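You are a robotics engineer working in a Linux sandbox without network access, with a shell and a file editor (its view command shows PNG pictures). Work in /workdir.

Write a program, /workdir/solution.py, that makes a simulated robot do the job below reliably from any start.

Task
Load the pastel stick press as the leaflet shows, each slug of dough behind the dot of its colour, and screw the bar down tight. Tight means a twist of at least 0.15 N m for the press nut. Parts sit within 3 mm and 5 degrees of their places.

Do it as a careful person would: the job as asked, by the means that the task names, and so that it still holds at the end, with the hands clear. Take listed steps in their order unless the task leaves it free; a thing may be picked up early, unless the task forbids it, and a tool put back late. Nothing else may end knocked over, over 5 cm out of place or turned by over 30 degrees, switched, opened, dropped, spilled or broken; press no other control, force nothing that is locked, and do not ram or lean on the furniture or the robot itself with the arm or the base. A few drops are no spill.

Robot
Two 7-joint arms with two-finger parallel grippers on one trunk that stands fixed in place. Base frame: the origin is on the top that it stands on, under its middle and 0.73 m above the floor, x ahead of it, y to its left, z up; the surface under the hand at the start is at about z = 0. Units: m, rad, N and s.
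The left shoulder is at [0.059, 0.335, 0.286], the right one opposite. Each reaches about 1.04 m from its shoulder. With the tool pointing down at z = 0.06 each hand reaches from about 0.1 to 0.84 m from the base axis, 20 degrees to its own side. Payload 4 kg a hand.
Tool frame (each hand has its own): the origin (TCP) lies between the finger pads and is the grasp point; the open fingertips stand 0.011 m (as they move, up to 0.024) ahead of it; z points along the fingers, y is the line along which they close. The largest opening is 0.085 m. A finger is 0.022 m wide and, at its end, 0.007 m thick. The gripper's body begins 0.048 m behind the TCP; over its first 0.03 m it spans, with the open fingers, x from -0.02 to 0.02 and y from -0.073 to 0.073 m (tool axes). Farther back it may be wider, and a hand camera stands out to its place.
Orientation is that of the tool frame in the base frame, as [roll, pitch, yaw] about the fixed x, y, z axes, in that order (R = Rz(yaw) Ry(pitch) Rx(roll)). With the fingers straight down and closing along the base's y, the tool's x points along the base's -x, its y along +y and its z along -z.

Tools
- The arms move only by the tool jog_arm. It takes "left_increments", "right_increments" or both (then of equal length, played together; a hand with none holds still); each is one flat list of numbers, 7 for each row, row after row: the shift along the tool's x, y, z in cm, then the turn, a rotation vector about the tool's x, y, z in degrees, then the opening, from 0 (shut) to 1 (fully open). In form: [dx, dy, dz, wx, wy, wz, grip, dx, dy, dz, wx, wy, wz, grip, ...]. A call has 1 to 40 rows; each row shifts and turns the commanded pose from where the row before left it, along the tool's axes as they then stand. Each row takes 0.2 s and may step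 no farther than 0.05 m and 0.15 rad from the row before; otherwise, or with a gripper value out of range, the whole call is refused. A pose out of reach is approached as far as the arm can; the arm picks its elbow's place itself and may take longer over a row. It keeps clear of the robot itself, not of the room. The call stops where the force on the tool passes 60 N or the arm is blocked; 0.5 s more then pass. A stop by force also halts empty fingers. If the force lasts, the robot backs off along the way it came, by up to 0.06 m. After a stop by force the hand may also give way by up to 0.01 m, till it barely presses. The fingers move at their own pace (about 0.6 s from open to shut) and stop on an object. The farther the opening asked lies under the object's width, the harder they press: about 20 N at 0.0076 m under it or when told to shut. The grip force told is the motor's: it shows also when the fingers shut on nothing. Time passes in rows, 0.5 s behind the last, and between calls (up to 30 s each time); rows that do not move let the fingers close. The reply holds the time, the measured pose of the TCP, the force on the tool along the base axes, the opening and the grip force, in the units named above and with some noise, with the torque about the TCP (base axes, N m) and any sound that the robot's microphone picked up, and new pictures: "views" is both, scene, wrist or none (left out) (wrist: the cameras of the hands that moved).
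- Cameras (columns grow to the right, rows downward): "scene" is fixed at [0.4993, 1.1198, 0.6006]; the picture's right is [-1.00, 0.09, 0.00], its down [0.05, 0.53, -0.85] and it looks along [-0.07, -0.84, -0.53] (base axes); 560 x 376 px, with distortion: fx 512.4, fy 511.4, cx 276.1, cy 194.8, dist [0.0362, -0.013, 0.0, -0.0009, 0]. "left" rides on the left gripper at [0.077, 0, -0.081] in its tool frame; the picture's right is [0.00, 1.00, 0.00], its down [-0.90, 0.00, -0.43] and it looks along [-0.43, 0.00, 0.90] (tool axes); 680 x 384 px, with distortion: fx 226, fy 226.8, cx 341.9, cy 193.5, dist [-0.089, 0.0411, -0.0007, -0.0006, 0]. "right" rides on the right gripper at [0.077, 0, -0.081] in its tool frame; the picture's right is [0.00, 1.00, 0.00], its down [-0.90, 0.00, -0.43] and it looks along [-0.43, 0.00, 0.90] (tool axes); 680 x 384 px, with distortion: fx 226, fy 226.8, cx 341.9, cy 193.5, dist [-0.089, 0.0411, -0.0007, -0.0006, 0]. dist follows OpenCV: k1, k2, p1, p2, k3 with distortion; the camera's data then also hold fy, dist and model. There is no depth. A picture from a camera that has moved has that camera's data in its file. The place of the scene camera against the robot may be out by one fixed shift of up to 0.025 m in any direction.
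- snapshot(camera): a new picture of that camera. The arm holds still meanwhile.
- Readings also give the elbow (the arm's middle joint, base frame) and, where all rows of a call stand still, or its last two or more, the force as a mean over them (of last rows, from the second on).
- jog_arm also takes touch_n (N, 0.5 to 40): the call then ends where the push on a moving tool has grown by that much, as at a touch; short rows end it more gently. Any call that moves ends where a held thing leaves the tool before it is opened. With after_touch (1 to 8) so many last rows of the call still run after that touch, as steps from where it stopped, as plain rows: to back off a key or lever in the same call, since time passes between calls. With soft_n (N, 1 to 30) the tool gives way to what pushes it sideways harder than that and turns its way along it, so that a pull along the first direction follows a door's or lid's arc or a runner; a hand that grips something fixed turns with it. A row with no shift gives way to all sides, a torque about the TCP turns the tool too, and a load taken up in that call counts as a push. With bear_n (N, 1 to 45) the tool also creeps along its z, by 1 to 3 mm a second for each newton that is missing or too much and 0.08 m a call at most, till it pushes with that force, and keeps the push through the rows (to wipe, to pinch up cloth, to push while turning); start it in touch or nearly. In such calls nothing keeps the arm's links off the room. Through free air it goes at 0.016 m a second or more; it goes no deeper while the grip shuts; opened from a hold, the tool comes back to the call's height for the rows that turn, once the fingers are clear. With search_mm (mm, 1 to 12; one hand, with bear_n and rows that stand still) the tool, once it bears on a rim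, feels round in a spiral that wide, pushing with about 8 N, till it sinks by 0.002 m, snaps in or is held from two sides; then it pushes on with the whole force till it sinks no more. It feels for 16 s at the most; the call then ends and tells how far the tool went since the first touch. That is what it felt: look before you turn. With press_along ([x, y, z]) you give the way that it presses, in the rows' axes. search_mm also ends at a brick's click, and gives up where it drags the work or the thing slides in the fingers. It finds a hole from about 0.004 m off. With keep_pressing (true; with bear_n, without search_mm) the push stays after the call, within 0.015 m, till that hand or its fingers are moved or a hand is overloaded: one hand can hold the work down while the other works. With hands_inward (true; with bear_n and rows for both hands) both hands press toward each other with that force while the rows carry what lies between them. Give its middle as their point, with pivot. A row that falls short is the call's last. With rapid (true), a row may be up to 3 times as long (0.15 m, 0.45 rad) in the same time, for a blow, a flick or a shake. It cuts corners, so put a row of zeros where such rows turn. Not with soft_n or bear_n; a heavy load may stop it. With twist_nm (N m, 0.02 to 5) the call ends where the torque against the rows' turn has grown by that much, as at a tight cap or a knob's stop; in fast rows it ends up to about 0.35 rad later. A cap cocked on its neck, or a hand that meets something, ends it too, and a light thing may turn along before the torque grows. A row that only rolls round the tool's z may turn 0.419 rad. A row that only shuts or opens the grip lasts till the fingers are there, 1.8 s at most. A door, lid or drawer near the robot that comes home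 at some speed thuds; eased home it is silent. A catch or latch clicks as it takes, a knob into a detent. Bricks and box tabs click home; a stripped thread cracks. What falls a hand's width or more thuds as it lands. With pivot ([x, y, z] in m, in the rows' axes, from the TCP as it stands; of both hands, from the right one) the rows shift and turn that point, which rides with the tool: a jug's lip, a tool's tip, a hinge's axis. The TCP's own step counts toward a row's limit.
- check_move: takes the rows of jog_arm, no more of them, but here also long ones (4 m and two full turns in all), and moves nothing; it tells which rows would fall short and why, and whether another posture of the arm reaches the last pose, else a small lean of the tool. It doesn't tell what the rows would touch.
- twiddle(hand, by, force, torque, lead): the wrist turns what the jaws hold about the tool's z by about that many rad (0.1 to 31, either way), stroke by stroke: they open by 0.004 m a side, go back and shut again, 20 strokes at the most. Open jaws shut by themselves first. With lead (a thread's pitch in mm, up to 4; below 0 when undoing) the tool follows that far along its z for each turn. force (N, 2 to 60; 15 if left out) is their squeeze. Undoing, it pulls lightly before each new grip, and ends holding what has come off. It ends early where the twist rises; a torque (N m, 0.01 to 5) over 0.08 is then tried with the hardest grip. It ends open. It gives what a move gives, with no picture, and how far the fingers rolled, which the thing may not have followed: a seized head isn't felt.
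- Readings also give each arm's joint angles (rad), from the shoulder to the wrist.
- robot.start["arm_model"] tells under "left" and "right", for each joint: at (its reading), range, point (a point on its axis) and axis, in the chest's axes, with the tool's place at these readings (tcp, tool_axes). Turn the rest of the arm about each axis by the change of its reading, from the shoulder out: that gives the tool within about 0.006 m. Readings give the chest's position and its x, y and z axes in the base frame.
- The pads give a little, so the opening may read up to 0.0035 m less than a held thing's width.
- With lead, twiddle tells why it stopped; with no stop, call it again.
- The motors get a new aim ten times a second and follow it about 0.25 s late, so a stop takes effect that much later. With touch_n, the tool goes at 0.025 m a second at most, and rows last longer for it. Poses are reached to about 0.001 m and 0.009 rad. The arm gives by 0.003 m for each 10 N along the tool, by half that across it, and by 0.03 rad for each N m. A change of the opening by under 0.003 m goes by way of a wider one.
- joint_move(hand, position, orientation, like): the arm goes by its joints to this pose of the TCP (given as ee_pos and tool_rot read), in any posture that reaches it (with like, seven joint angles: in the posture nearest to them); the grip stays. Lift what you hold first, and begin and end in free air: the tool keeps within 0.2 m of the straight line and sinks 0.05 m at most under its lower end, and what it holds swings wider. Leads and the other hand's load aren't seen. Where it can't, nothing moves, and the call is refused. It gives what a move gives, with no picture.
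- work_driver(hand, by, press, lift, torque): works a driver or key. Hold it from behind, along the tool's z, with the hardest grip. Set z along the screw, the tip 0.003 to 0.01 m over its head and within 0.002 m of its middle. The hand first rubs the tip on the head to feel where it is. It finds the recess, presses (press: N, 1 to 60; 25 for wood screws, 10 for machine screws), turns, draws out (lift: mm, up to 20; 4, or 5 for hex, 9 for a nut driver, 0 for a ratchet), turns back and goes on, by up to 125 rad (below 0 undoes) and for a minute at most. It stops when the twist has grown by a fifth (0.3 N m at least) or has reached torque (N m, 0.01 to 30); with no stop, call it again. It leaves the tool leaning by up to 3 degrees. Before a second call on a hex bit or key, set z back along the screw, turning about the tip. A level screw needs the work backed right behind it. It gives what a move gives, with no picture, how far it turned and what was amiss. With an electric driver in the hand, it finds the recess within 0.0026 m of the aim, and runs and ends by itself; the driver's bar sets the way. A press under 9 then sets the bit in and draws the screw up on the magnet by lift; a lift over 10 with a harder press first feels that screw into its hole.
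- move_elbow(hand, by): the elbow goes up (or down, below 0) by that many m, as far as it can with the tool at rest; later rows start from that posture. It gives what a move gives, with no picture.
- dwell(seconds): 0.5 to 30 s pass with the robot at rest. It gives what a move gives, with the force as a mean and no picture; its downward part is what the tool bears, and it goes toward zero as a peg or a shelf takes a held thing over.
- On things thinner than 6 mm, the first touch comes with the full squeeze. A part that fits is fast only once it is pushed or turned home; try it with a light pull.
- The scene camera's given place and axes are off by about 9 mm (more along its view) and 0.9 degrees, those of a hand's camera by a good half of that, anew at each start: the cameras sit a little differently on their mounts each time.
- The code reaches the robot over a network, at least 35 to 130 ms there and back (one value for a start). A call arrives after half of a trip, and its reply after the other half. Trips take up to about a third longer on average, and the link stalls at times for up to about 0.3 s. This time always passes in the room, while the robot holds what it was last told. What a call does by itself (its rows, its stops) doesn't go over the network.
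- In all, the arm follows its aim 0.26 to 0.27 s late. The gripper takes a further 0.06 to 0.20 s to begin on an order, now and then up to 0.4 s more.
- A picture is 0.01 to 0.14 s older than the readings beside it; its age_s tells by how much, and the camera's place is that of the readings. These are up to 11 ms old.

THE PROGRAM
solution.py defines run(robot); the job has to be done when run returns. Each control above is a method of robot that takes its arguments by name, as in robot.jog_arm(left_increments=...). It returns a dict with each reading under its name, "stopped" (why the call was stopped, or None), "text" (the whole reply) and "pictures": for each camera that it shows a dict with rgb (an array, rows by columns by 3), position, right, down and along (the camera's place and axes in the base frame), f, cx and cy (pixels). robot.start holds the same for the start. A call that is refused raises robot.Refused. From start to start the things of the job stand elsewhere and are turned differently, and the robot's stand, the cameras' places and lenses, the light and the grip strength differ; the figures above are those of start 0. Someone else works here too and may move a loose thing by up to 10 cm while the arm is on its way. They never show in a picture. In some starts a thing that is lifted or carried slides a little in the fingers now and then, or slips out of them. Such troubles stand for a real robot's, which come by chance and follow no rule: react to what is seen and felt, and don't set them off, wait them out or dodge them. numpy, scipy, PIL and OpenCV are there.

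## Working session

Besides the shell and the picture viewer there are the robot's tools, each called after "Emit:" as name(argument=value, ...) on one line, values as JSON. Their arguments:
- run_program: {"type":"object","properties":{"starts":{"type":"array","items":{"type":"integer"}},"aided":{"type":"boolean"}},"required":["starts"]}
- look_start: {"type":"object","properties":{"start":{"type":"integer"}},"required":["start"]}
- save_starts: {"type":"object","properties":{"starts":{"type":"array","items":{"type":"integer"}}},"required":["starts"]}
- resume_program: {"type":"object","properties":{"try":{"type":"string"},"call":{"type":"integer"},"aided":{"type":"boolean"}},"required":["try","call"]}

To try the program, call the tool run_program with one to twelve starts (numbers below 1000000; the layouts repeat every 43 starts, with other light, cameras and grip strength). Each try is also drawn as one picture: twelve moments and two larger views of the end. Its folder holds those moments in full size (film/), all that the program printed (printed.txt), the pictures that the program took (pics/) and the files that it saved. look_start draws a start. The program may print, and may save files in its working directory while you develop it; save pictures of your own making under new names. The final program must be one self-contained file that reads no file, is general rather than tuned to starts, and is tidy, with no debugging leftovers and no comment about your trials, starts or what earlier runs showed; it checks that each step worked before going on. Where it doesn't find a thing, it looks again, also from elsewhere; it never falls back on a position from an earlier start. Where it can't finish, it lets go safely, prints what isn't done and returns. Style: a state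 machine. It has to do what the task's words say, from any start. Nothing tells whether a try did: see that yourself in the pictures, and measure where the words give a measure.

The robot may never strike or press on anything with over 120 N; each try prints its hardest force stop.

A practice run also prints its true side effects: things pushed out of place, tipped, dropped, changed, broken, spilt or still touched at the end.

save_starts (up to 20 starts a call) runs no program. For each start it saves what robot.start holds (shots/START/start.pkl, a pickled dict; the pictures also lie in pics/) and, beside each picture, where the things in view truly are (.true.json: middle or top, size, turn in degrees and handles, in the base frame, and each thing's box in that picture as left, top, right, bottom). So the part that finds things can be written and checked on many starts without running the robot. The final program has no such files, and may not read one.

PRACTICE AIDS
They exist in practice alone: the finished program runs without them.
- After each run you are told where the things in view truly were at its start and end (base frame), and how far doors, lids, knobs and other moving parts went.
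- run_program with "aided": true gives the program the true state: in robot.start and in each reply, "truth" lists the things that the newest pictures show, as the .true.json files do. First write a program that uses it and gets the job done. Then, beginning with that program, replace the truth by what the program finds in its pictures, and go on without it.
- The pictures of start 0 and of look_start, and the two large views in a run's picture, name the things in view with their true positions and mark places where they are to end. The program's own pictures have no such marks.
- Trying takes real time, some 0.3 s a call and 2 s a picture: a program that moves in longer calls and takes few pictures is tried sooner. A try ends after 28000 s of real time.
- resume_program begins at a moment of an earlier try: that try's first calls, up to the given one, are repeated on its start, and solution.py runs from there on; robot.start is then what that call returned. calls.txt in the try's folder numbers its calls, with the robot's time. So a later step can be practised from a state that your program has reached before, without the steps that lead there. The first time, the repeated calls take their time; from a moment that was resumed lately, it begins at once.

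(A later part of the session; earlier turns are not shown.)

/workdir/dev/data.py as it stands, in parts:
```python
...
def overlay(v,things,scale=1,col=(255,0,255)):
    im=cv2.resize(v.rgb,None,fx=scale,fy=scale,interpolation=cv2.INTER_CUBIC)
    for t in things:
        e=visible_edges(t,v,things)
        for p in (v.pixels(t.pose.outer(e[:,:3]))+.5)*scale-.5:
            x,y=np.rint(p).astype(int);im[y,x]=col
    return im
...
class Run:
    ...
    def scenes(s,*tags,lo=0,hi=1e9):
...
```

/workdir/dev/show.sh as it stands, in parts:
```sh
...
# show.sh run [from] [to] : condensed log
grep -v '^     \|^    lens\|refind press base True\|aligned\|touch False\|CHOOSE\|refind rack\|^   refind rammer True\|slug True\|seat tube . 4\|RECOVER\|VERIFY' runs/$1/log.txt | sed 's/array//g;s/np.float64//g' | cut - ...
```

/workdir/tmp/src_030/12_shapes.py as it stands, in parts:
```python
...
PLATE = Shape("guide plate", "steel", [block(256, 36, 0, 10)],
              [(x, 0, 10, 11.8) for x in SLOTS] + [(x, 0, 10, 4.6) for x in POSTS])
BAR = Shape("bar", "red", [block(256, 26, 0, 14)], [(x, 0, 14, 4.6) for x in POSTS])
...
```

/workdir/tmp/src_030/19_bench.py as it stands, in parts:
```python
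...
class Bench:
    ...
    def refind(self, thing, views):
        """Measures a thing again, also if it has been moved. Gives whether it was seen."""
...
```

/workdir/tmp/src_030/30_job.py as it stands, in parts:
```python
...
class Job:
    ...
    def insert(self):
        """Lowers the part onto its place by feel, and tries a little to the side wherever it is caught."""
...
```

Emit:
run_program(starts=[0,3,7,12,14,18,25,29], aided=true)

```text
start 0: the program ran to its end; ended at 1134 s after 281 calls; force stops 0; side effects: sp bar was dropped, not set down; picture: runs/031_start0/film.png
truly, at the start (base frame, m): press base middle [0.422, 0.372, 0.067], turned -136.0 degrees; mould tube middle [0.685, 0.513, 0.034], turned -135.0 degrees; pastel dough slug middle [0.619, 0.556, 0.024], turned -136.0 degrees; rammer middle [0.338, 0.074, 0.022], turned -54.0 degrees; mould tube middle [0.404, 0.488, 0.03], turned 78.0 degrees; pastel dough slug middle [0.531, 0.535, 0.024], turned -136.0 degrees; rammer middle [0.275, 0.24, 0.022], turned 114.0 degrees; mould tube middle [0.409, 0.621, 0.03], turned -60.0 degrees; pastel dough slug middle [0.568, 0.571, 0.024], turned -136.0 degrees; rammer middle [0.219, 0.26, 0.022], turned -26.0 degrees; mould tube middle [0.697, 0.375, 0.03], turned -26.0 degrees; pastel dough slug middle [0.606, 0.607, 0.024], turned -136.0 degrees; rammer middle [0.232, 0.086, 0.022], turned 25.0 degrees; mould tube middle [0.767, 0.438, 0.03], turned 122.0 degrees; pastel dough slug middle [0.582, 0.52, 0.024], turned -136.0 degrees; rammer middle [0.343, 0.446, 0.022], turned -26.0 degrees
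truly, at the end (base frame, m): press base middle [0.422, 0.372, 0.067], turned -136.0 degrees; mould tube middle [0.685, 0.513, 0.034], turned -135.0 degrees; pastel dough slug middle [0.619, 0.556, 0.024], turned -136.0 degrees; rammer middle [0.338, 0.074, 0.022], turned -54.0 degrees; mould tube middle [0.404, 0.488, 0.03], turned 78.0 degrees; pastel dough slug middle [0.531, 0.535, 0.024], turned -136.0 degrees; rammer middle [0.275, 0.24, 0.022], turned 114.0 degrees; mould tube middle [0.409, 0.621, 0.03], turned -60.0 degrees; pastel dough slug middle [0.568, 0.571, 0.024], turned -136.0 degrees; rammer middle [0.219, 0.26, 0.022], turned -26.0 degrees; mould tube middle [0.697, 0.375, 0.03], turned -26.0 degrees; pastel dough slug middle [0.606, 0.607, 0.024], turned -136.0 degrees; rammer middle [0.232, 0.086, 0.022], turned 25.0 degrees; mould tube middle [0.767, 0.438, 0.03], turned 122.0 degrees; pastel dough slug middle [0.582, 0.52, 0.024], turned -136.0 degrees; rammer middle [0.343, 0.446, 0.022], turned -26.0 degrees
insert: the bar has left the fingers
insert: the bar has left the fingers
insert: the bar has left the fingers
insert: the bar has left the fingers
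insert: the bar has left the fingers
insert: the guide plate has left the fingers
insert: the guide plate has left the fingers
insert: the guide plate has left the fingers
Not done: guide plate, tightening the nuts

start 3: the program ran to its end; ended at 1462 s after 361 calls; force stops 0; side effects: sp bar was dropped, not set down; sp yoke was dropped, not set down; picture: runs/031_start3/film.png
truly, at the start (base frame, m): press base middle [0.564, -0.452, 0.067], turned 141.0 degrees; mould tube middle [0.835, -0.455, 0.03], turned -15.0 degrees; pastel dough slug middle [0.721, -0.665, 0.024], turned 140.0 degrees; rammer middle [0.662, -0.336, 0.022], turned 154.0 degrees; mould tube middle [0.768, -0.391, 0.03], turned 72.0 degrees; pastel dough slug middle [0.691, -0.579, 0.024], turned 140.0 degrees; rammer middle [0.55, -0.303, 0.022], turned -17.0 degrees; mould tube middle [0.753, -0.446, 0.03], turned 88.0 degrees; pastel dough slug middle [0.731, -0.613, 0.024], turned 140.0 degrees; rammer middle [0.318, -0.188, 0.022], turned -20.0 degrees; mould tube middle [0.502, -0.847, 0.03], turned 60.0 degrees; pastel dough slug middle [0.77, -0.647, 0.024], turned 140.0 degrees; rammer middle [0.672, -0.24, 0.022], turned -51.0 degrees; mould tube middle [0.576, -0.733, 0.03], turned 174.0 degrees; pastel dough slug middle [0.681, -0.631, 0.024], turned 140.0 degrees; rammer middle [0.163, -0.386, 0.022], turned -133.0 degrees
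truly, at the end (base frame, m): press base middle [0.564, -0.452, 0.067], turned 141.0 degrees; mould tube middle [0.835, -0.455, 0.03], turned -15.0 degrees; pastel dough slug middle [0.721, -0.665, 0.024], turned 140.0 degrees; rammer middle [0.662, -0.336, 0.022], turned 154.0 degrees; mould tube middle [0.768, -0.391, 0.03], turned 72.0 degrees; pastel dough slug middle [0.691, -0.579, 0.024], turned 140.0 degrees; rammer middle [0.55, -0.303, 0.022], turned -17.0 degrees; mould tube middle [0.753, -0.446, 0.03], turned 88.0 degrees; pastel dough slug middle [0.731, -0.613, 0.024], turned 140.0 degrees; rammer middle [0.318, -0.188, 0.022], turned -20.0 degrees; mould tube middle [0.502, -0.847, 0.03], turned 60.0 degrees; pastel dough slug middle [0.77, -0.647, 0.024], turned 140.0 degrees; rammer middle [0.672, -0.24, 0.022], turned -51.0 degrees; mould tube middle [0.576, -0.733, 0.03], turned 174.0 degrees; pastel dough slug middle [0.681, -0.631, 0.024], turned 140.0 degrees; rammer middle [0.163, -0.386, 0.022], turned -133.0 degrees
insert: the bar has left the fingers
insert: the bar has left the fingers
search: no bar is in view and in reach
search: no bar is in view and in reach
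search: no bar is in view and in reach
insert: the bar has left the fingers
insert: the bar has left the fingers
insert: the bar has left the fingers
insert: the guide plate has left the fingers
search: no guide plate is in view and in reach
search: no guide plate is in view and in reach
Not done: guide plate, tightening the nuts

start 7: the program ran to its end; ended at 1144 s after 297 calls; force stops 0; side effects: none; picture: runs/031_start7/film.png
truly, at the start (base frame, m): press base middle [0.491, 0.519, 0.067], turned -136.0 degrees; mould tube middle [0.556, 0.729, 0.03], turned -18.0 degrees; pastel dough slug middle [0.687, 0.677, 0.024], turned -145.0 degrees; rammer middle [0.514, 0.211, 0.022], turned -30.0 degrees; mould tube middle [0.575, 0.789, 0.03], turned -80.0 degrees; pastel dough slug middle [0.597, 0.67, 0.024], turned -145.0 degrees; rammer middle [0.217, 0.286, 0.022], turned -79.0 degrees; mould tube middle [0.453, 0.718, 0.03], turned -47.0 degrees; pastel dough slug middle [0.64, 0.7, 0.024], turned -145.0 degrees; rammer middle [0.296, 0.575, 0.022], turned -33.0 degrees; mould tube middle [0.808, 0.556, 0.03], turned 86.0 degrees; pastel dough slug middle [0.682, 0.729, 0.024], turned -145.0 degrees; rammer middle [0.27, 0.238, 0.022], turned 167.0 degrees; mould tube middle [0.365, 0.606, 0.03], turned -65.0 degrees; pastel dough slug middle [0.644, 0.647, 0.024], turned -145.0 degrees; rammer middle [0.391, 0.166, 0.022], turned -95.0 degrees
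truly, at the end (base frame, m): press base middle [0.491, 0.519, 0.067], turned -136.0 degrees; mould tube middle [0.556, 0.729, 0.03], turned -18.0 degrees; pastel dough slug middle [0.687, 0.677, 0.024], turned -145.0 degrees; rammer middle [0.514, 0.211, 0.022], turned -30.0 degrees; mould tube middle [0.575, 0.789, 0.03], turned -80.0 degrees; pastel dough slug middle [0.597, 0.67, 0.024], turned -145.0 degrees; rammer middle [0.217, 0.286, 0.022], turned -79.0 degrees; mould tube middle [0.453, 0.718, 0.03], turned -47.0 degrees; pastel dough slug middle [0.64, 0.7, 0.024], turned -145.0 degrees; rammer middle [0.296, 0.575, 0.022], turned -33.0 degrees; mould tube middle [0.808, 0.556, 0.03], turned 86.0 degrees; pastel dough slug middle [0.682, 0.729, 0.024], turned -145.0 degrees; rammer middle [0.27, 0.238, 0.022], turned 167.0 degrees; mould tube middle [0.365, 0.606, 0.03], turned -65.0 degrees; pastel dough slug middle [0.644, 0.647, 0.024], turned -145.0 degrees; rammer middle [0.391, 0.166, 0.022], turned -95.0 degrees
insert: the bar has left the fingers
insert: the bar has left the fingers
insert: the bar has left the fingers
insert: the bar has left the fingers
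insert: the bar has left the fingers
insert: the guide plate has left the fingers
insert: the guide plate has left the fingers
insert: the guide plate has left the fingers
Not done: guide plate, tightening the nuts

start 12: the program ran to its end; ended at 1080 s after 243 calls; force stops 0; side effects: none; picture: runs/031_start12/film.png
truly, at the start (base frame, m): press base middle [0.47, 0.403, 0.067], turned -137.0 degrees; mould tube middle [0.721, 0.548, 0.034], turned -135.0 degrees; pastel dough slug middle [0.637, 0.584, 0.024], turned -133.0 degrees; rammer middle [0.348, 0.414, 0.022], turned 57.0 degrees; mould tube middle [0.782, 0.402, 0.03], turned -93.0 degrees; pastel dough slug middle [0.55, 0.558, 0.024], turned -133.0 degrees; rammer middle [0.407, 0.458, 0.022], turned -169.0 degrees; mould tube middle [0.744, 0.581, 0.03], turned -144.0 degrees; pastel dough slug middle [0.585, 0.596, 0.024], turned -133.0 degrees; rammer middle [0.266, 0.455, 0.022], turned 126.0 degrees; mould tube middle [0.398, 0.524, 0.03], turned -145.0 degrees; pastel dough slug middle [0.621, 0.634, 0.024], turned -133.0 degrees; rammer middle [0.212, 0.159, 0.022], turned -86.0 degrees; mould tube middle [0.857, 0.392, 0.03], turned 149.0 degrees; pastel dough slug middle [0.601, 0.546, 0.024], turned -133.0 degrees; rammer middle [0.3, 0.057, 0.022], turned -87.0 degrees
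truly, at the end (base frame, m): press base middle [0.47, 0.403, 0.067], turned -137.0 degrees; mould tube middle [0.721, 0.548, 0.034], turned -135.0 degrees; pastel dough slug middle [0.637, 0.584, 0.024], turned -133.0 degrees; rammer middle [0.348, 0.414, 0.022], turned 57.0 degrees; mould tube middle [0.782, 0.402, 0.03], turned -93.0 degrees; pastel dough slug middle [0.55, 0.558, 0.024], turned -133.0 degrees; rammer middle [0.407, 0.458, 0.022], turned -169.0 degrees; mould tube middle [0.744, 0.581, 0.03], turned -144.0 degrees; pastel dough slug middle [0.585, 0.596, 0.024], turned -133.0 degrees; rammer middle [0.266, 0.455, 0.022], turned 126.0 degrees; mould tube middle [0.398, 0.524, 0.03], turned -145.0 degrees; pastel dough slug middle [0.621, 0.634, 0.024], turned -133.0 degrees; rammer middle [0.212, 0.159, 0.022], turned -86.0 degrees; mould tube middle [0.857, 0.392, 0.03], turned 149.0 degrees; pastel dough slug middle [0.601, 0.546, 0.024], turned -133.0 degrees; rammer middle [0.3, 0.057, 0.022], turned -87.0 degrees
insert: the bar has left the fingers
insert: the bar has left the fingers
search: no bar is in view and in reach
search: no bar is in view and in reach
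search: no bar is in view and in reach
search: no bar is in view and in reach
search: no bar is in view and in reach
search: no bar is in view and in reach
Not done: bar, tightening the nuts

start 14: the program ran to its end; ended at 1138 s after 290 calls; force stops 0; side effects: none; picture: runs/031_start14/film.png
truly, at the start (base frame, m): press base middle [0.487, 0.504, 0.067], turned -134.0 degrees; mould tube middle [0.406, 0.712, 0.03], turned 161.0 degrees; pastel dough slug middle [0.692, 0.675, 0.024], turned -129.0 degrees; rammer middle [0.221, 0.47, 0.022], turned -92.0 degrees; mould tube middle [0.773, 0.529, 0.03], turned 137.0 degrees; pastel dough slug middle [0.608, 0.643, 0.024], turned -129.0 degrees; rammer middle [0.424, 0.159, 0.022], turned 105.0 degrees; mould tube middle [0.371, 0.605, 0.03], turned 179.0 degrees; pastel dough slug middle [0.64, 0.684, 0.024], turned -129.0 degrees; rammer middle [0.351, 0.186, 0.022], turned 88.0 degrees; mould tube middle [0.559, 0.728, 0.03], turned 166.0 degrees; pastel dough slug middle [0.673, 0.724, 0.024], turned -129.0 degrees; rammer middle [0.269, 0.273, 0.022], turned -111.0 degrees; mould tube middle [0.437, 0.598, 0.03], turned 50.0 degrees; pastel dough slug middle [0.66, 0.635, 0.024], turned -129.0 degrees; rammer middle [0.259, 0.369, 0.022], turned 85.0 degrees
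truly, at the end (base frame, m): press base middle [0.487, 0.504, 0.067], turned -134.0 degrees; mould tube middle [0.406, 0.712, 0.03], turned 161.0 degrees; pastel dough slug middle [0.692, 0.675, 0.024], turned -129.0 degrees; rammer middle [0.221, 0.47, 0.022], turned -92.0 degrees; mould tube middle [0.773, 0.529, 0.03], turned 137.0 degrees; pastel dough slug middle [0.608, 0.643, 0.024], turned -129.0 degrees; rammer middle [0.424, 0.159, 0.022], turned 105.0 degrees; mould tube middle [0.371, 0.605, 0.03], turned 179.0 degrees; pastel dough slug middle [0.64, 0.684, 0.024], turned -129.0 degrees; rammer middle [0.351, 0.186, 0.022], turned 88.0 degrees; mould tube middle [0.559, 0.728, 0.03], turned 166.0 degrees; pastel dough slug middle [0.673, 0.724, 0.024], turned -129.0 degrees; rammer middle [0.269, 0.273, 0.022], turned -111.0 degrees; mould tube middle [0.437, 0.598, 0.03], turned 50.0 degrees; pastel dough slug middle [0.66, 0.635, 0.024], turned -129.0 degrees; rammer middle [0.259, 0.369, 0.022], turned 85.0 degrees
insert: the bar has left the fingers
insert: the bar has left the fingers
insert: the bar has left the fingers
insert: the bar has left the fingers
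insert: the bar has left the fingers
insert: the guide plate has left the fingers
insert: the guide plate has left the fingers
insert: the guide plate has left the fingers
Not done: guide plate, tightening the nuts

start 18: the program ran to its end; ended at 1038 s after 258 calls; force stops 0; side effects: none; picture: runs/031_start18/film.png
truly, at the start (base frame, m): press base middle [0.493, 0.508, 0.067], turned -130.0 degrees; mould tube middle [0.863, 0.516, 0.03], turned -37.0 degrees; pastel dough slug middle [0.686, 0.663, 0.024], turned -139.0 degrees; rammer middle [0.281, 0.262, 0.022], turned -82.0 degrees; mould tube middle [0.746, 0.493, 0.03], turned 123.0 degrees; pastel dough slug middle [0.597, 0.647, 0.024], turned -139.0 degrees; rammer middle [0.494, 0.267, 0.022], turned -23.0 degrees; mould tube middle [0.825, 0.562, 0.03], turned 179.0 degrees; pastel dough slug middle [0.636, 0.681, 0.024], turned -139.0 degrees; rammer middle [0.375, 0.557, 0.022], turned 44.0 degrees; mould tube middle [0.553, 0.702, 0.03], turned 180.0 degrees; pastel dough slug middle [0.676, 0.715, 0.024], turned -139.0 degrees; rammer middle [0.33, 0.382, 0.022], turned -128.0 degrees; mould tube middle [0.682, 0.58, 0.034], turned -135.0 degrees; pastel dough slug middle [0.646, 0.629, 0.024], turned -139.0 degrees; rammer middle [0.438, 0.162, 0.022], turned -55.0 degrees
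truly, at the end (base frame, m): press base middle [0.493, 0.508, 0.067], turned -131.0 degrees; mould tube middle [0.863, 0.516, 0.03], turned -37.0 degrees; pastel dough slug middle [0.686, 0.663, 0.024], turned -139.0 degrees; rammer middle [0.281, 0.262, 0.022], turned -82.0 degrees; mould tube middle [0.746, 0.493, 0.03], turned 123.0 degrees; pastel dough slug middle [0.597, 0.647, 0.024], turned -139.0 degrees; mould tube middle [0.825, 0.562, 0.03], turned 179.0 degrees; pastel dough slug middle [0.636, 0.681, 0.024], turned -139.0 degrees; rammer middle [0.375, 0.557, 0.022], turned 44.0 degrees; mould tube middle [0.553, 0.702, 0.03], turned 180.0 degrees; pastel dough slug middle [0.676, 0.715, 0.024], turned -139.0 degrees; rammer middle [0.33, 0.382, 0.022], turned -128.0 degrees; mould tube middle [0.682, 0.58, 0.034], turned -135.0 degrees; pastel dough slug middle [0.646, 0.629, 0.024], turned -139.0 degrees; rammer middle [0.438, 0.162, 0.022], turned -55.0 degrees; yoke plate middle [0.535, 0.359, 0.005], turned -129.0 degrees
insert: the bar has left the fingers
insert: the bar has left the fingers
insert: the bar has left the fingers
insert: the bar has left the fingers
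insert: the bar has left the fingers
insert: the guide plate has left the fingers
search: no guide plate is in view and in reach
Not done: guide plate, tightening the nuts

start 25: the program ran to its end; ended at 1232 s after 292 calls; force stops 0; side effects: sp bar was dropped, not set down; picture: runs/031_start25/film.png
truly, at the start (base frame, m): press base middle [0.385, 0.342, 0.067], turned -134.0 degrees; mould tube middle [0.318, 0.429, 0.03], turned -134.0 degrees; pastel dough slug middle [0.586, 0.504, 0.024], turned -135.0 degrees; rammer middle [0.29, 0.482, 0.022], turned -74.0 degrees; mould tube middle [0.672, 0.339, 0.03], turned -44.0 degrees; pastel dough slug middle [0.499, 0.481, 0.024], turned -135.0 degrees; rammer middle [0.207, -0.013, 0.022], turned 75.0 degrees; mould tube middle [0.761, 0.423, 0.03], turned 139.0 degrees; pastel dough slug middle [0.535, 0.518, 0.024], turned -135.0 degrees; rammer middle [0.222, 0.216, 0.022], turned -80.0 degrees; mould tube middle [0.728, 0.393, 0.03], turned 130.0 degrees; pastel dough slug middle [0.572, 0.555, 0.024], turned -135.0 degrees; rammer middle [0.105, 0.202, 0.022], turned 60.0 degrees; mould tube middle [0.467, 0.599, 0.03], turned -65.0 degrees; pastel dough slug middle [0.55, 0.467, 0.024], turned -135.0 degrees; rammer middle [0.216, 0.057, 0.01], turned -22.0 degrees
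truly, at the end (base frame, m): press base middle [0.385, 0.342, 0.067], turned -134.0 degrees; mould tube middle [0.318, 0.429, 0.03], turned -134.0 degrees; pastel dough slug middle [0.586, 0.504, 0.024], turned -135.0 degrees; rammer middle [0.29, 0.482, 0.022], turned -74.0 degrees; mould tube middle [0.672, 0.339, 0.03], turned -44.0 degrees; pastel dough slug middle [0.499, 0.481, 0.024], turned -135.0 degrees; rammer middle [0.207, -0.013, 0.022], turned 75.0 degrees; mould tube middle [0.761, 0.423, 0.03], turned 139.0 degrees; pastel dough slug middle [0.535, 0.518, 0.024], turned -135.0 degrees; rammer middle [0.222, 0.216, 0.022], turned -80.0 degrees; mould tube middle [0.728, 0.393, 0.03], turned 130.0 degrees; pastel dough slug middle [0.572, 0.555, 0.024], turned -135.0 degrees; rammer middle [0.105, 0.202, 0.022], turned 60.0 degrees; mould tube middle [0.467, 0.599, 0.03], turned -65.0 degrees; pastel dough slug middle [0.55, 0.467, 0.024], turned -135.0 degrees; rammer middle [0.216, 0.057, 0.01], turned -22.0 degrees
insert: the bar has left the fingers
insert: the bar has left the fingers
insert: the bar has left the fingers
insert: the bar has left the fingers
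insert: the bar has left the fingers
insert: the guide plate has left the fingers
search: no guide plate is in view and in reach
search: no guide plate is in view and in reach
search: no guide plate is in view and in reach
Not done: guide plate, tightening the nuts

start 29: the program ran to its end; ended at 1380 s after 333 calls; force stops 0; side effects: none; picture: runs/031_start29/film.png
truly, at the start (base frame, m): press base middle [0.463, 0.477, 0.067], turned -135.0 degrees; mould tube middle [0.534, 0.722, 0.03], turned 22.0 degrees; pastel dough slug middle [0.663, 0.647, 0.024], turned -129.0 degrees; rammer middle [0.319, 0.089, 0.022], turned -158.0 degrees; mould tube middle [0.805, 0.499, 0.03], turned -58.0 degrees; pastel dough slug middle [0.578, 0.615, 0.024], turned -129.0 degrees; rammer middle [0.449, 0.222, 0.022], turned -68.0 degrees; mould tube middle [0.477, 0.812, 0.03], turned -5.0 degrees; pastel dough slug middle [0.611, 0.655, 0.024], turned -129.0 degrees; rammer middle [0.24, 0.51, 0.022], turned 70.0 degrees; mould tube middle [0.796, 0.549, 0.03], turned 53.0 degrees; pastel dough slug middle [0.643, 0.696, 0.024], turned -129.0 degrees; rammer middle [0.306, 0.37, 0.022], turned 145.0 degrees; mould tube middle [0.466, 0.652, 0.03], turned 21.0 degrees; pastel dough slug middle [0.631, 0.606, 0.024], turned -129.0 degrees; rammer middle [0.453, 0.575, 0.022], turned 21.0 degrees
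truly, at the end (base frame, m): press base middle [0.463, 0.477, 0.067], turned -135.0 degrees; mould tube middle [0.534, 0.722, 0.03], turned 22.0 degrees; pastel dough slug middle [0.663, 0.647, 0.024], turned -129.0 degrees; rammer middle [0.319, 0.089, 0.022], turned -158.0 degrees; mould tube middle [0.805, 0.499, 0.03], turned -58.0 degrees; pastel dough slug middle [0.578, 0.615, 0.024], turned -129.0 degrees; rammer middle [0.449, 0.222, 0.022], turned -68.0 degrees; mould tube middle [0.477, 0.812, 0.03], turned -5.0 degrees; pastel dough slug middle [0.611, 0.655, 0.024], turned -129.0 degrees; rammer middle [0.24, 0.51, 0.022], turned 70.0 degrees; mould tube middle [0.796, 0.549, 0.03], turned 53.0 degrees; pastel dough slug middle [0.643, 0.696, 0.024], turned -129.0 degrees; rammer middle [0.306, 0.37, 0.022], turned 145.0 degrees; mould tube middle [0.466, 0.652, 0.03], turned 21.0 degrees; pastel dough slug middle [0.631, 0.606, 0.024], turned -129.0 degrees; rammer middle [0.453, 0.575, 0.022], turned 21.0 degrees
insert: the bar has left the fingers
insert: the bar has left the fingers
insert: the bar has left the fingers
insert: the bar has left the fingers
insert: the bar has left the fingers
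insert: the guide plate has left the fingers
insert: the guide plate has left the fingers
search: no guide plate is in view and in reach
search: no guide plate is in view and in reach
search: no guide plate is in view and in reach
Not done: guide plate, tightening the nuts
```

```bash
cd /workdir; for s in 3 12 18 25 29; do echo "== $s"; grep -a 'FORCED\|!!!\|^     bar\|^     guide\|refind bar\|refind guide\|plan \|END\|DOUBT' runs/031_start$s/log.txt | grep -v 'has left' | sed 's/array//g;s/np.float64//g' | cut -c1-130; done
```

```text
== 3
     bar [ 432.8 -568.8    7. ] 0.68  
     guide plate [ 496.7 -519.5    5. ] 0.67  
   refind bar True [ 432.9 -568.7    7. ] 0.68 
   refind guide plate True [ 497.  -519.1    5. ] 0.67 
   plan right [ 432.9 -568.7   26.6] pitch 0 open 50.0 cost 6 
   FORCED DROP bar 9 10 [ 465.7 -502.6  163.5]
     bar [ 467.1 -499.4   17.2] 0.61  
     guide plate [ 497.7 -518.2    5.5] 0.57  
   refind bar True [ 467.2 -499.2   17.7] 0.64 
   refind guide plate True [ 497.7 -517.9    5.8] 0.65 
   plan right [ 467.3 -499.1   37.3] pitch 0 open 50.0 cost 10 
   FORCED DROP bar 8 9 [ 464.4 -502.4  164. ]
     bar [ 467.5 -497.3   17. ] 0.64  
     guide plate [ 517.4 -496.    10. ] 0.46 [ 0. -0. -1.] 
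   refind bar True [ 467.7 -497.2   17.7] 0.65 
!!! [95] search bar: no bar is in view and in reach
     bar [ 467.6 -497.1   17.4] 0.64  
     guide plate [ 488.7 -473.9   13. ] 0.45 [-0.1 -0.1 -1. ] 
   refind bar True [ 467.6 -497.    17.7] 0.65 
!!! [124] search bar: no bar is in view and in reach
     bar [ 467.6 -497.3   17. ] 0.64  
     guide plate [ 488.4 -474.    13. ] 0.46 [-0.1 -0.1 -1. ] 
   refind bar True [ 467.8 -497.2   17.3] 0.65 
!!! [149] search bar: no bar is in view and in reach
     bar [ 467.5 -497.3   17.1] 0.64  
     guide plate [ 236.2 -547.6    8.5] 0.48 [0.4 0.4 0.8] 
   refind bar True [ 467.9 -497.2   18. ] 0.66 
   plan right [ 468.  -497.1   37.6] pitch 0 open 50.0 cost 6 
   FORCED DROP bar 8 9 [ 464.2 -502.4  159.3]
     bar [ 466.  -498.8   17.2] 0.63  
     guide plate [ 276.6 -774.2    8.7] 0.51 [ 0.4  0.4 -0.8] 
   refind bar True [ 466.5 -498.8   17.3] 0.65 
   plan right [ 466.5 -498.7   36.9] pitch 0 open 50.0 cost 6 
   FORCED DROP bar 7 9 [ 462.3 -501.8  164.3]
     bar [ 462.2 -502.6   17. ] 0.62  
     guide plate [ 496.2 -519.5    5.2] 0.57  
   refind bar True [ 462.4 -502.8   18. ] 0.64 
   refind guide plate True [ 496.4 -519.3    6. ] 0.64 
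   plan right [ 462.7 -502.3   37.6] pitch 0 open 50.0 cost 10 
   FORCED DROP bar 8 9 [ 465.3 -503.3  164.2]
     bar [ 463.8 -505.2   16.9] 0.62  
     guide plate [ 495.7 -520.1    5.1] 0.57  
   refind guide plate True [ 495.8 -519.9    5.8] 0.64 
   refind bar True [ 463.9 -505.1   17.5] 0.64 
   plan right [ 495.5 -520.2   25.8] pitch 0 open 60.0 cost 7 
   FORCED DROP guide plate 8 9 [ 454.9 -525.   136.2]
     bar [ 425.7 -507.    17. ] 0.63  
     guide plate [ 258.5 -558.5   16.1] 0.58 [0.4 0.5 0.7] 
   refind guide plate True [ 259.2 -559.3   15. ] 0.57 
!!! [313] search guide plate: no guide plate is in view and in reach
     bar [ 425.5 -506.9   16.9] 0.63  
     guide plate [ 254.3 -559.5   11.4] 0.55 [0.4 0.5 0.8] 
   refind guide plate True [ 256.4 -557.8   12.6] 0.61 
!!! [340] search guide plate: no guide plate is in view and in reach
     bar [ 425.7 -506.8   17.1] 0.63  
     guide plate [ 239.1 -544.7   14.2] 0.55 [0.4 0.5 0.8] 
END 361 1461.8 1779
== 12
     bar [591.3 274.4   7. ] 0.7  
     guide plate [542.7 343.2   5. ] 0.66  
     bar [591.3 274.4   7. ] 0.7  
     guide plate [542.7 343.2   5. ] 0.66  
   refind bar True [591.3 274.    7. ] 0.7 
   refind guide plate True [542.6 343.1   5. ] 0.67 
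   plan left [591.3 274.   26.6] pitch 0 open 50.0 cost 6 
   FORCED DROP bar 15 30 [528.7 290.1 148.1]
     bar [540.2 299.8  16.4] 0.63  
     guide plate [542.4 343.2   5.1] 0.63  
   refind bar True [540.1 299.7  17. ] 0.64 
   refind guide plate True [542.8 342.9   5.6] 0.64 
   plan left [541.1 298.4  36.5] pitch -4 open 50.0 cost 8 
   FORCED DROP bar 8 16 [505.4 293.5 163.5]
     bar [515.6 261.1  24. ] 0.62 [ 0.4 -0.9  0. ] 
     guide plate [542.6 343.2   5. ] 0.66  
   refind bar True [515.4 261.4  24.1] 0.64 
!!! [110] search bar: no bar is in view and in reach
     bar [515.8 261.2  24.2] 0.62 [ 0.4 -0.9  0.1] 
     guide plate [542.5 343.2   5. ] 0.66  
   refind bar True [515.5 261.5  24.1] 0.64 
!!! [136] search bar: no bar is in view and in reach
     bar [515.6 260.9  24. ] 0.62 [ 0.4 -0.9  0.1] 
     guide plate [542.5 343.3   5. ] 0.66  
   refind bar True [515.7 261.6  24.3] 0.64 
!!! [162] search bar: no bar is in view and in reach
     bar [515.9 261.1  24. ] 0.62 [ 0.4 -0.9  0.1] 
     guide plate [542.3 343.1   5. ] 0.67  
   refind bar True [515.2 261.6  24.3] 0.63 
!!! [189] search bar: no bar is in view and in reach
     bar [515.9 260.9  24.1] 0.62 [ 0.4 -0.9  0.1] 
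     guide plate [542.7 343.1   5. ] 0.67  
   refind bar True [515.  261.4  24.4] 0.62 
!!! [216] search bar: no bar is in view and in reach
     bar [515.6 260.9  24. ] 0.63 [ 0.4 -0.9  0.1] 
     guide plate [542.5 343.3   5. ] 0.67  
   refind bar True [515.5 261.4  24.3] 0.64 
!!! [242] search bar: no bar is in view and in reach
END 243 1079.9 1603
== 18
     bar [620.2 391.4   7. ] 0.67  
     guide plate [561.5 433.4   5. ] 0.68  
   refind bar True [620.1 391.3   7. ] 0.69 
   refind guide plate True [561.4 433.5   5. ] 0.68 
   plan left [620.1 391.3  26.6] pitch 0 open 50.0 cost 7 
   FORCED DROP bar 12 33 [580.3 399.3 179.6]
     bar [556.6 415.3  18.1] 0.61  
     guide plate [561.2 433.6   5.2] 0.63  
   refind bar True [556.4 415.9  18.5] 0.66 
   refind guide plate True [561.2 433.6   5.6] 0.65 
   plan left [557.8 414.6  38. ] pitch 5 open 50.0 cost 9 
   FORCED DROP bar 13 14 [538.4 406.6 164.2]
     bar [538.4 405.9  22. ] 0.63  
     guide plate [641.2 289.6  11.9] 0.38  
   refind bar True [538.1 406.1  22.7] 0.69 
   plan left [538.8 406.7  42.3] pitch 2 open 50.0 cost 7 
   FORCED DROP bar 11 32 [537.8 406.7 179. ]
     bar [522.6 392.4  18.3] 0.62  
     guide plate [561.2 433.6   5.1] 0.64  
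   refind bar True [522.4 392.1  18.6] 0.65 
   refind guide plate True [561.2 433.2   5.5] 0.64 
   plan left [523.3 390.9  38.2] pitch -3 open 50.0 cost 9 
   FORCED DROP bar 9 25 [558.9 373.1 142.6]
     bar [556.8 395.9  18.1] 0.64  
     guide plate [561.2 433.4   5. ] 0.63  
   refind bar True [557.1 395.9  18.6] 0.66 
   refind guide plate True [561.5 433.3   5.8] 0.68 
   plan left [571.8 387.9  36.8] pitch -4 open 50.0 cost 8 
   FORCED DROP bar 7 16 [550.8 423.5 159.1]
     bar [574.9 466.9  19.7] 0.64  
     guide plate [561.2 433.3   5.3] 0.6  
   refind guide plate True [561.4 433.3   6. ] 0.68 
   refind bar True [575.3 466.9  20.4] 0.64 
   plan left [592.4 465.8  26.1] pitch 0 open 60.0 cost 17 
   FORCED DROP guide plate 9 10 [561.5 396.1 135.8]
     bar [569.9 363.2  15.1] 0.59 [ 0.2 -0.2  1. ] 
     guide plate [534.7 359.2   5.2] 0.61  
   refind guide plate True [534.4 359.5   5.4] 0.65 
!!! [234] search guide plate: no guide plate is in view and in reach
     bar [569.9 363.2  14.7] 0.59 [ 0.2 -0.2  1. ] 
     guide plate [534.4 359.5   4.8] 0.59  
END 258 1038.3 1713
== 25
     bar [510.6 217.6   7. ] 0.69  
     guide plate [474.3 265.8   5. ] 0.67  
   refind bar True [510.9 217.7   7. ] 0.69 
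   refind guide plate True [474.9 266.3   5. ] 0.67 
   plan left [510.9 217.7  26.6] pitch 0 open 40.0 cost 7 
   FORCED DROP bar 8 10 [491.  305.1 164.4]
     bar [494.  305.2  19. ] 0.6  
     guide plate [474.3 266.    5.8] 0.56  
   refind bar True [493.6 304.6  19.5] 0.64 
   refind guide plate True [474.8 265.6   5.5] 0.57 
   plan left [493.3 304.4  39.1] pitch -1 open 50.0 cost 8 
   FORCED DROP bar 8 9 [491.7 307.1 164.3]
     bar [495.2 307.2  18.8] 0.61  
     guide plate [474.9 265.6   5. ] 0.58  
   refind bar True [494.8 307.2  19.3] 0.65 
   refind guide plate True [475.1 266.    5.5] 0.58 
   plan left [494.4 307.   38.9] pitch -1 open 50.0 cost 7 
   FORCED DROP bar 8 9 [491.6 305.  165.2]
     bar [488.2 308.6  19.1] 0.59  
     guide plate [474.8 265.5   5.4] 0.58 [-0.  0. -1.] 
   refind bar True [488.2 308.3  19.2] 0.64 
   refind guide plate True [475.4 265.8   5.3] 0.63 
   plan left [487.9 308.1  38.8] pitch -1 open 50.0 cost 7 
   FORCED DROP bar 8 9 [491.3 305.7 165.1]
     bar [492.8 306.3  18.9] 0.61 [ 0.  0. -1.] 
     guide plate [474.8 265.7   5.1] 0.58  
   refind bar True [492.2 306.1  19.5] 0.65 
   refind guide plate True [474.8 265.8   5.2] 0.58 
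   plan left [491.9 305.8  39.1] pitch -1 open 50.0 cost 7 
   FORCED DROP bar 8 9 [491.3 306.5 164.4]
     bar [493.  306.8  18.8] 0.6  
     guide plate [475.  265.3   4.5] 0.6 [ 0. -0. -1.] 
   refind guide plate True [475.3 265.8   5.1] 0.6 
   refind bar True [492.9 307.   19.4] 0.64 
   plan left [442.  235.5  25.7] pitch 0 open 60.0 cost 16 
   FORCED DROP guide plate 9 10 [503.9 286.5 135.9]
     bar [543.3 370.6  24.2] 0.58 [-0.3  0.2  0.9] 
     guide plate [523.5 305.   13.3] 0.61 [ 0.1  0.  -1. ] 
   refind guide plate True [523.6 304.9  13.8] 0.64 
!!! [221] search guide plate: no guide plate is in view and in reach
     bar [505.2 319.6  23.3] 0.42 [ 0.3 -0.2 -1. ] 
     guide plate [523.3 304.8  13.2] 0.62 [ 0.  0. -1.] 
   refind guide plate True [523.7 304.8  13.8] 0.64 
!!! [248] search guide plate: no guide plate is in view and in reach
     bar [543.1 370.6  24.2] 0.59 [-0.2  0.2  1. ] 
     guide plate [523.4 304.6  13.4] 0.61 [ 0.1  0.  -1. ] 
   refind guide plate True [523.4 304.5  14. ] 0.62 
!!! [271] search guide plate: no guide plate is in view and in reach
     bar [543.3 370.6  24.2] 0.58 [-0.3  0.2  0.9] 
     guide plate [523.5 304.9  13.3] 0.62 [ 0.1  0.  -1. ] 
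END 292 1231.7 1796
== 29
     bar [575.5 346.5   7. ] 0.7  
     guide plate [516.9 405.5   5. ] 0.69  
   refind bar True [575.3 346.4   7. ] 0.7 
   refind guide plate True [516.6 405.8   5. ] 0.69 
   plan left [575.3 346.4  26.6] pitch 0 open 50.0 cost 6 
   FORCED DROP bar 7 29 [534.7 321.7 129.2]
     bar [544.4 331.7  13. ] 0.63 [-0.  0. -1.] 
     guide plate [516.8 405.5   5.1] 0.63  
   refind bar True [544.1 331.7  13.3] 0.67 
   refind guide plate True [516.8 405.3   5.4] 0.66 
   plan left [545.2 330.8  32.9] pitch 2 open 50.0 cost 6 
   FORCED DROP bar 9 13 [501.5 373.1 163.3]
     bar [500.4 375.2  22.1] 0.58  
     guide plate [517.2 405.3   6.1] 0.57  
   refind bar True [500.  375.2  22.5] 0.64 
   refind guide plate True [516.6 405.5   5.6] 0.64 
   plan left [500.6 375.8  42. ] pitch -2 open 50.0 cost 6 
   FORCED DROP bar 8 9 [501.5 372.  164.4]
     bar [502.3 373.1  22.1] 0.61  
     guide plate [517.  405.1   9.6] 0.58 [ 0.2 -0.1 -1. ] 
   refind bar True [502.5 373.4  22.8] 0.66 
   refind guide plate True [516.9 405.3   5.8] 0.61 
   plan left [503.  374.   42.3] pitch 2 open 50.0 cost 8 
   FORCED DROP bar 8 30 [536.5 354.4 131.1]
     bar [531.8 360.   15.5] 0.62 [-0.1  0.1 -1. ] 
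     guide plate [516.8 405.5   5.2] 0.63  
   refind bar True [531.9 360.1  16.1] 0.65 
   refind guide plate True [516.7 405.5   5.9] 0.67 
   plan left [532.8 329.   33.8] pitch 4 open 50.0 cost 9 
   FORCED DROP bar 12 13 [501.9 372.5 164.7]
     bar [521.  392.8  16.7] 0.62  
     guide plate [517.5 404.9   7.6] 0.56 [-0.1  0.1  1. ] 
   refind guide plate True [516.6 405.9   5.5] 0.64 
   refind bar True [520.7 393.4  17.4] 0.63 
   plan left [487.3 371.8  25.8] pitch 0 open 50.0 cost 16 
   FORCED DROP guide plate 8 9 [521.9 360.6 135.1]
     bar [554.8 382.   16.9] 0.62 [ 0. -0. -1.] 
     guide plate [552.3 391.4   5.2] 0.58  
   refind guide plate True [552.5 391.6   5.6] 0.64 
   refind bar True [554.9 382.   17.6] 0.65 
   plan left [542.1 380.8  25.7] pitch 0 open 60.0 cost 9 
   FORCED DROP guide plate 12 31 [557.3 342.7 124.3]
     bar [554.9 359.1  25.6] 0.61  
     guide plate [617.  182.6  10.5] 0.59 [ 0.4 -0.3 -0.9] 
   refind guide plate True [614.6 180.3  11. ] 0.6 
!!! [255] search guide plate: no guide plate is in view and in reach
     bar [554.9 359.2  25.3] 0.6  
     guide plate [612.6 178.   11. ] 0.5  
   refind guide plate True [616.9 177.9  29.3] 0.53 
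!!! [282] search guide plate: no guide plate is in view and in reach
     bar [555.  359.1  25.2] 0.6  
     guide plate [620.7 188.4  13.7] 0.51 [ 0.6 -0.4 -0.6] 
   refind guide plate True [627.2 191.2  27.3] 0.61 
!!! [309] search guide plate: no guide plate is in view and in reach
     bar [555.  359.1  25.2] 0.61 [-0.   0.1 -1. ] 
     guide plate [541.7 363.7  16.1] 0.57  
END 333 1380.1 1754
```

```bash
cd /workdir; cat dev/data.py
```

```text
from lib import *
SETS=[f'013_start{s}' for s in(2,3,11,13,16,36)]+[f'017_start{s}' for s in(44,50,61,63,25,82,24,48,58,75,78,43)]
class D:
    def __init__(s,name):
        s.name=name;s.lenses={};s.all=[];log=open(f'/workdir/runs/{name}/log.txt').read().split('\n')
        nb,np_=[int([l for l in log if l.startswith(k)][0].split()[-1]) for k in('# base views','# parts')]
        for i,(n,kw,r) in enumerate(records(name)):
            if i==0:
                s.start=r;s.T=r['truth'];b=[t for t in s.T if 'base' in t['name']][0];s.B=level_pose(*(1000*vec(*b['centre'][:2])),0,b['yaw']*DEG);s.arm='left' if s.B.at[1]>0 else 'right'
            for c,v in zip(r['pictures'],views_of(r,s.lenses)): v.n=i;v.cam=c;v.truth=r.get('truth');s.all.append(v)
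        s.first=[v for v in s.all if v.n==0];m=[v for v in s.all if v.cam==s.arm and v.n]
        s.survey=[v for v in m if v.n<=nb][:12];s.base=[v for v in m if nb<v.n<=np_];s.close=[v for v in m if v.n>np_]
    def true(s,k,T=None): return np.array([t['centre'] for t in T or s.T if k in t['name']])*1000

def DC(n):
    d=D(n);e,at,ax=pickle.load(open('/workdir/tmp/cal.pkl','rb'))[n];d.lenses[d.arm].error=e;d.B=Pose(at,ax);return d
def rgb(M):
    g=M[...,0]-(M[...,1]+M[...,2])/3;return 150*np.exp(np.dstack([g+M[...,1],g,g+M[...,2]]).clip(-9,3))
ALL=[BASE,PLATE,BAR,LEAFLET,*RACKS,TUBE,RAMMER,NUT,*SLUGS]
def world(n):
    T,ax,lo,hi=pickle.load(open(f'/workdir/tmp/w_{n}.pkl','rb'));b=Bench([vec(59,335,286),vec(59,-335,286)]);b.frame=Pose(vec(0,0,0),ax);b.low,b.high=lo,hi
    b.things=[Thing(ALL[i],Pose(at,a),s) for i,at,a,s in T];return b
def overlay(v,things,scale=1,col=(255,0,255)):
    im=cv2.resize(v.rgb,None,fx=scale,fy=scale,interpolation=cv2.INTER_CUBIC)
    for t in things:
        e=visible_edges(t,v,things)
        for p in (v.pixels(t.pose.outer(e[:,:3]))+.5)*scale-.5:
            x,y=np.rint(p).astype(int);im[y,x]=col
    return im
def crop(v,things,c,r=40,scale=3):
    im=cv2.copyMakeBorder(overlay(v,things,scale),*[r*scale]*4,0);x,y=np.rint(np.clip(v.pixels(c),0,v.rgb.shape[1::-1])*scale).astype(int);return im[y:y+2*r*scale,x:x+2*r*scale]
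class Run:
    def __init__(s,name):
        s.name=name;s.R=list(records(name));s.S=[];f=open(f'/workdir/runs/{name}/snap.pkl','rb')
        while True:
            try: s.S.append(pickle.load(f))
            except Exception: break
    def view(s,n,arm,lens,load=None):
        r=s.R[n][2];v=View(decode(r['pictures'][arm]),lens,tool_of(r,arm),1000*r[arm+'_finger_gap'],load);v.n=n;v.truth=r.get('truth');return v
    def scenes(s,*tags,lo=0,hi=1e9):
        import types
        mk=lambda t:t and Thing(ALL[t[0]],Pose(t[1],t[2]),t[3])
        for d in s.S:
            if d['tag'] not in tags or not d['views'] or not lo<=d['views'][-1][0]<=min(hi,len(s.R)-1): continue
            o=types.SimpleNamespace(**d);o.lens=Lens(d['lens']);o.views=[s.view(n,o.arm,o.lens,mk(l)) for n,l in d['views']]
            b=o.bench=Bench([vec(59,335,286),vec(59,-335,286)]);b.frame=Pose(vec(0,0,0),o.outline[0]);b.low,b.high=o.outline[1:];b.things=[mk(t) for t in d['things']]
            b.seated={i:t for i,(t,x) in enumerate(zip(b.things,o.seated)) if x}
            o.part=b.things[o.index] if o.index is not None else mk(o.part);o.load=mk(o.load);o.n=o.views[-1].n
            yield o
def terr(v,shape,mid):
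    T=[1000*vec(*t['centre']) for t in v.truth or [] if shape.name.split()[-1] in t['name']]
    return mid-min(T,key=lambda t:norm(t-mid)) if T else np.full(3,np.nan)
def job_of(n):
    class L: pass
    st=next(records(n))[2];st['pictures']={c:decode(p) for c,p in st['pictures'].items()};R=L();R.start=st;job=Job(R);b=world(n);job.bench=job.planner.bench=b
    job.arms.sort(key=lambda a:norm(a.shoulder-b.base.middle));job.arms[1].aim=job.arms[1].home;return job
def job_at(R,o):
    """a Job in the state of scene o of Run R"""
    class L: pass
    st=dict(R.R[0][2]);st['pictures']={c:decode(p) for c,p in st['pictures'].items()};r=L();r.start=st;job=Job(r);b=o.bench;job.bench=job.planner.bench=b
    b.seated={min((s for s in STEPS if s.shape is t.shape),key=lambda s:abs(s.x-b.base.pose.inner(t.middle)[0])):t for t in b.seated.values()}
    job.arms.sort(key=lambda a:norm(a.shoulder-b.base.middle));job.link.readings.update(R.R[o.n][2])
    for a in job.arms: a.aim=a.pose;a.opening=a.gap
    job.arm=[a for a in job.arms if a.name==o.arm][0];job.step=next((s for s in STEPS if s.name==o.step),None);job.centre=np.mean([t.middle for t in b.every(*RACKS)],0);return job
def why(P,arm,pose,gap,ignore=(),load=None,least=3):
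    b=P.bench;c,r=arm.balls([pose],gap,load);c=c[0];out=[]
    for t in b.besides(*ignore)+b.fixtures:
        d=t.distance(c)-r
        if t.shape is PEDESTAL: d[-12:]=99
        if d.min()<least: out.append((t.shape.name,round(d.min()),pose.inner(c[d.argmin()]).round().tolist()))
    d=(P.leeway()-b.overhang(c)).min(-1)[:-12]-r[:-12]
    if d.min()<least: out.append(('wall',round(d.min())))
    if (c[:,2]<r+.5).any(): out.append('floor')
    return round(P.clearance(arm,[pose],gap,load,ignore)[0]),out
def pic(run,n,cam,lens,gap=FULL_GAP):
    """a View from the saved pictures of a final-build run"""
    import json
    f=f'/workdir/runs/{run}/pics/{n:03d}_{cam}';d=json.load(open(f+'.json'));d['rgb']=cv2.imread(f+'.png')[...,::-1].copy()
    if cam=='scene': return View(d,lens)
    v=View(d,lens,Pose(1000*vec(*d['position']),Rotation.from_matrix(np.array([d['right'],d['down'],d['along']]).T).as_matrix())@CAMERA_MOUNT.inverse(),gap);v.n=n;return v
def pics(run,cam,lo,hi,lens,gap=FULL_GAP):
    import os
    return [pic(run,n,cam,lens,gap) for n in range(lo,hi+1) if os.path.exists(f'/workdir/runs/{run}/pics/{n:03d}_{cam}.png')]
def first_survey(n):
    """calibrated views of the first survey of any run since 021, the start views, and a bench with the base"""
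    if os.path.exists(f'/workdir/runs/{n}/snap.pkl'):
        R=Run(n);o=next(R.scenes('stock'));return o.views,views_of(R.R[0][2],{}),o.bench
    cam=max(('left','right'),key=lambda c:len(glob.glob(f'/workdir/runs/{n}/pics/*_{c}.png')));L=Lens()
    first=[pic(n,0,c,Lens()) for c in('scene','left','right')];b=Bench([vec(59,335,286),vec(59,-335,286)]);c=b.trace_outline(first)
    V=pics(n,cam,1,45,L)[:12];b.calibrate(L,V,c);return [v.renewed() for v in V],first,b
```

```bash
cd /workdir; cat > tmp/a.py <<'EOF'
import sys;sys.path.insert(0,'dev')
from data import *
ims=[]
for n,lo,hi in (('031_start3',300,315),('031_start29',245,256),('031_start12',100,111),('031_start25',210,222)):
    R=Run(n)
    o=[o for o in R.scenes('refind',lo=lo,hi=hi) if o.part.shape in (PLATE,BAR)][-1]
    o.bench.refind(o.part,o.views)
    for v in o.views[:3:2]: ims.append(overlay(v,[o.part]))
cv2.imwrite('tmp/a.png',np.vstack([np.hstack(ims[i:i+2]) for i in range(0,8,2)])[...,::-1])
EOF
python3 tmp/a.py
```

```text
(no output)
```

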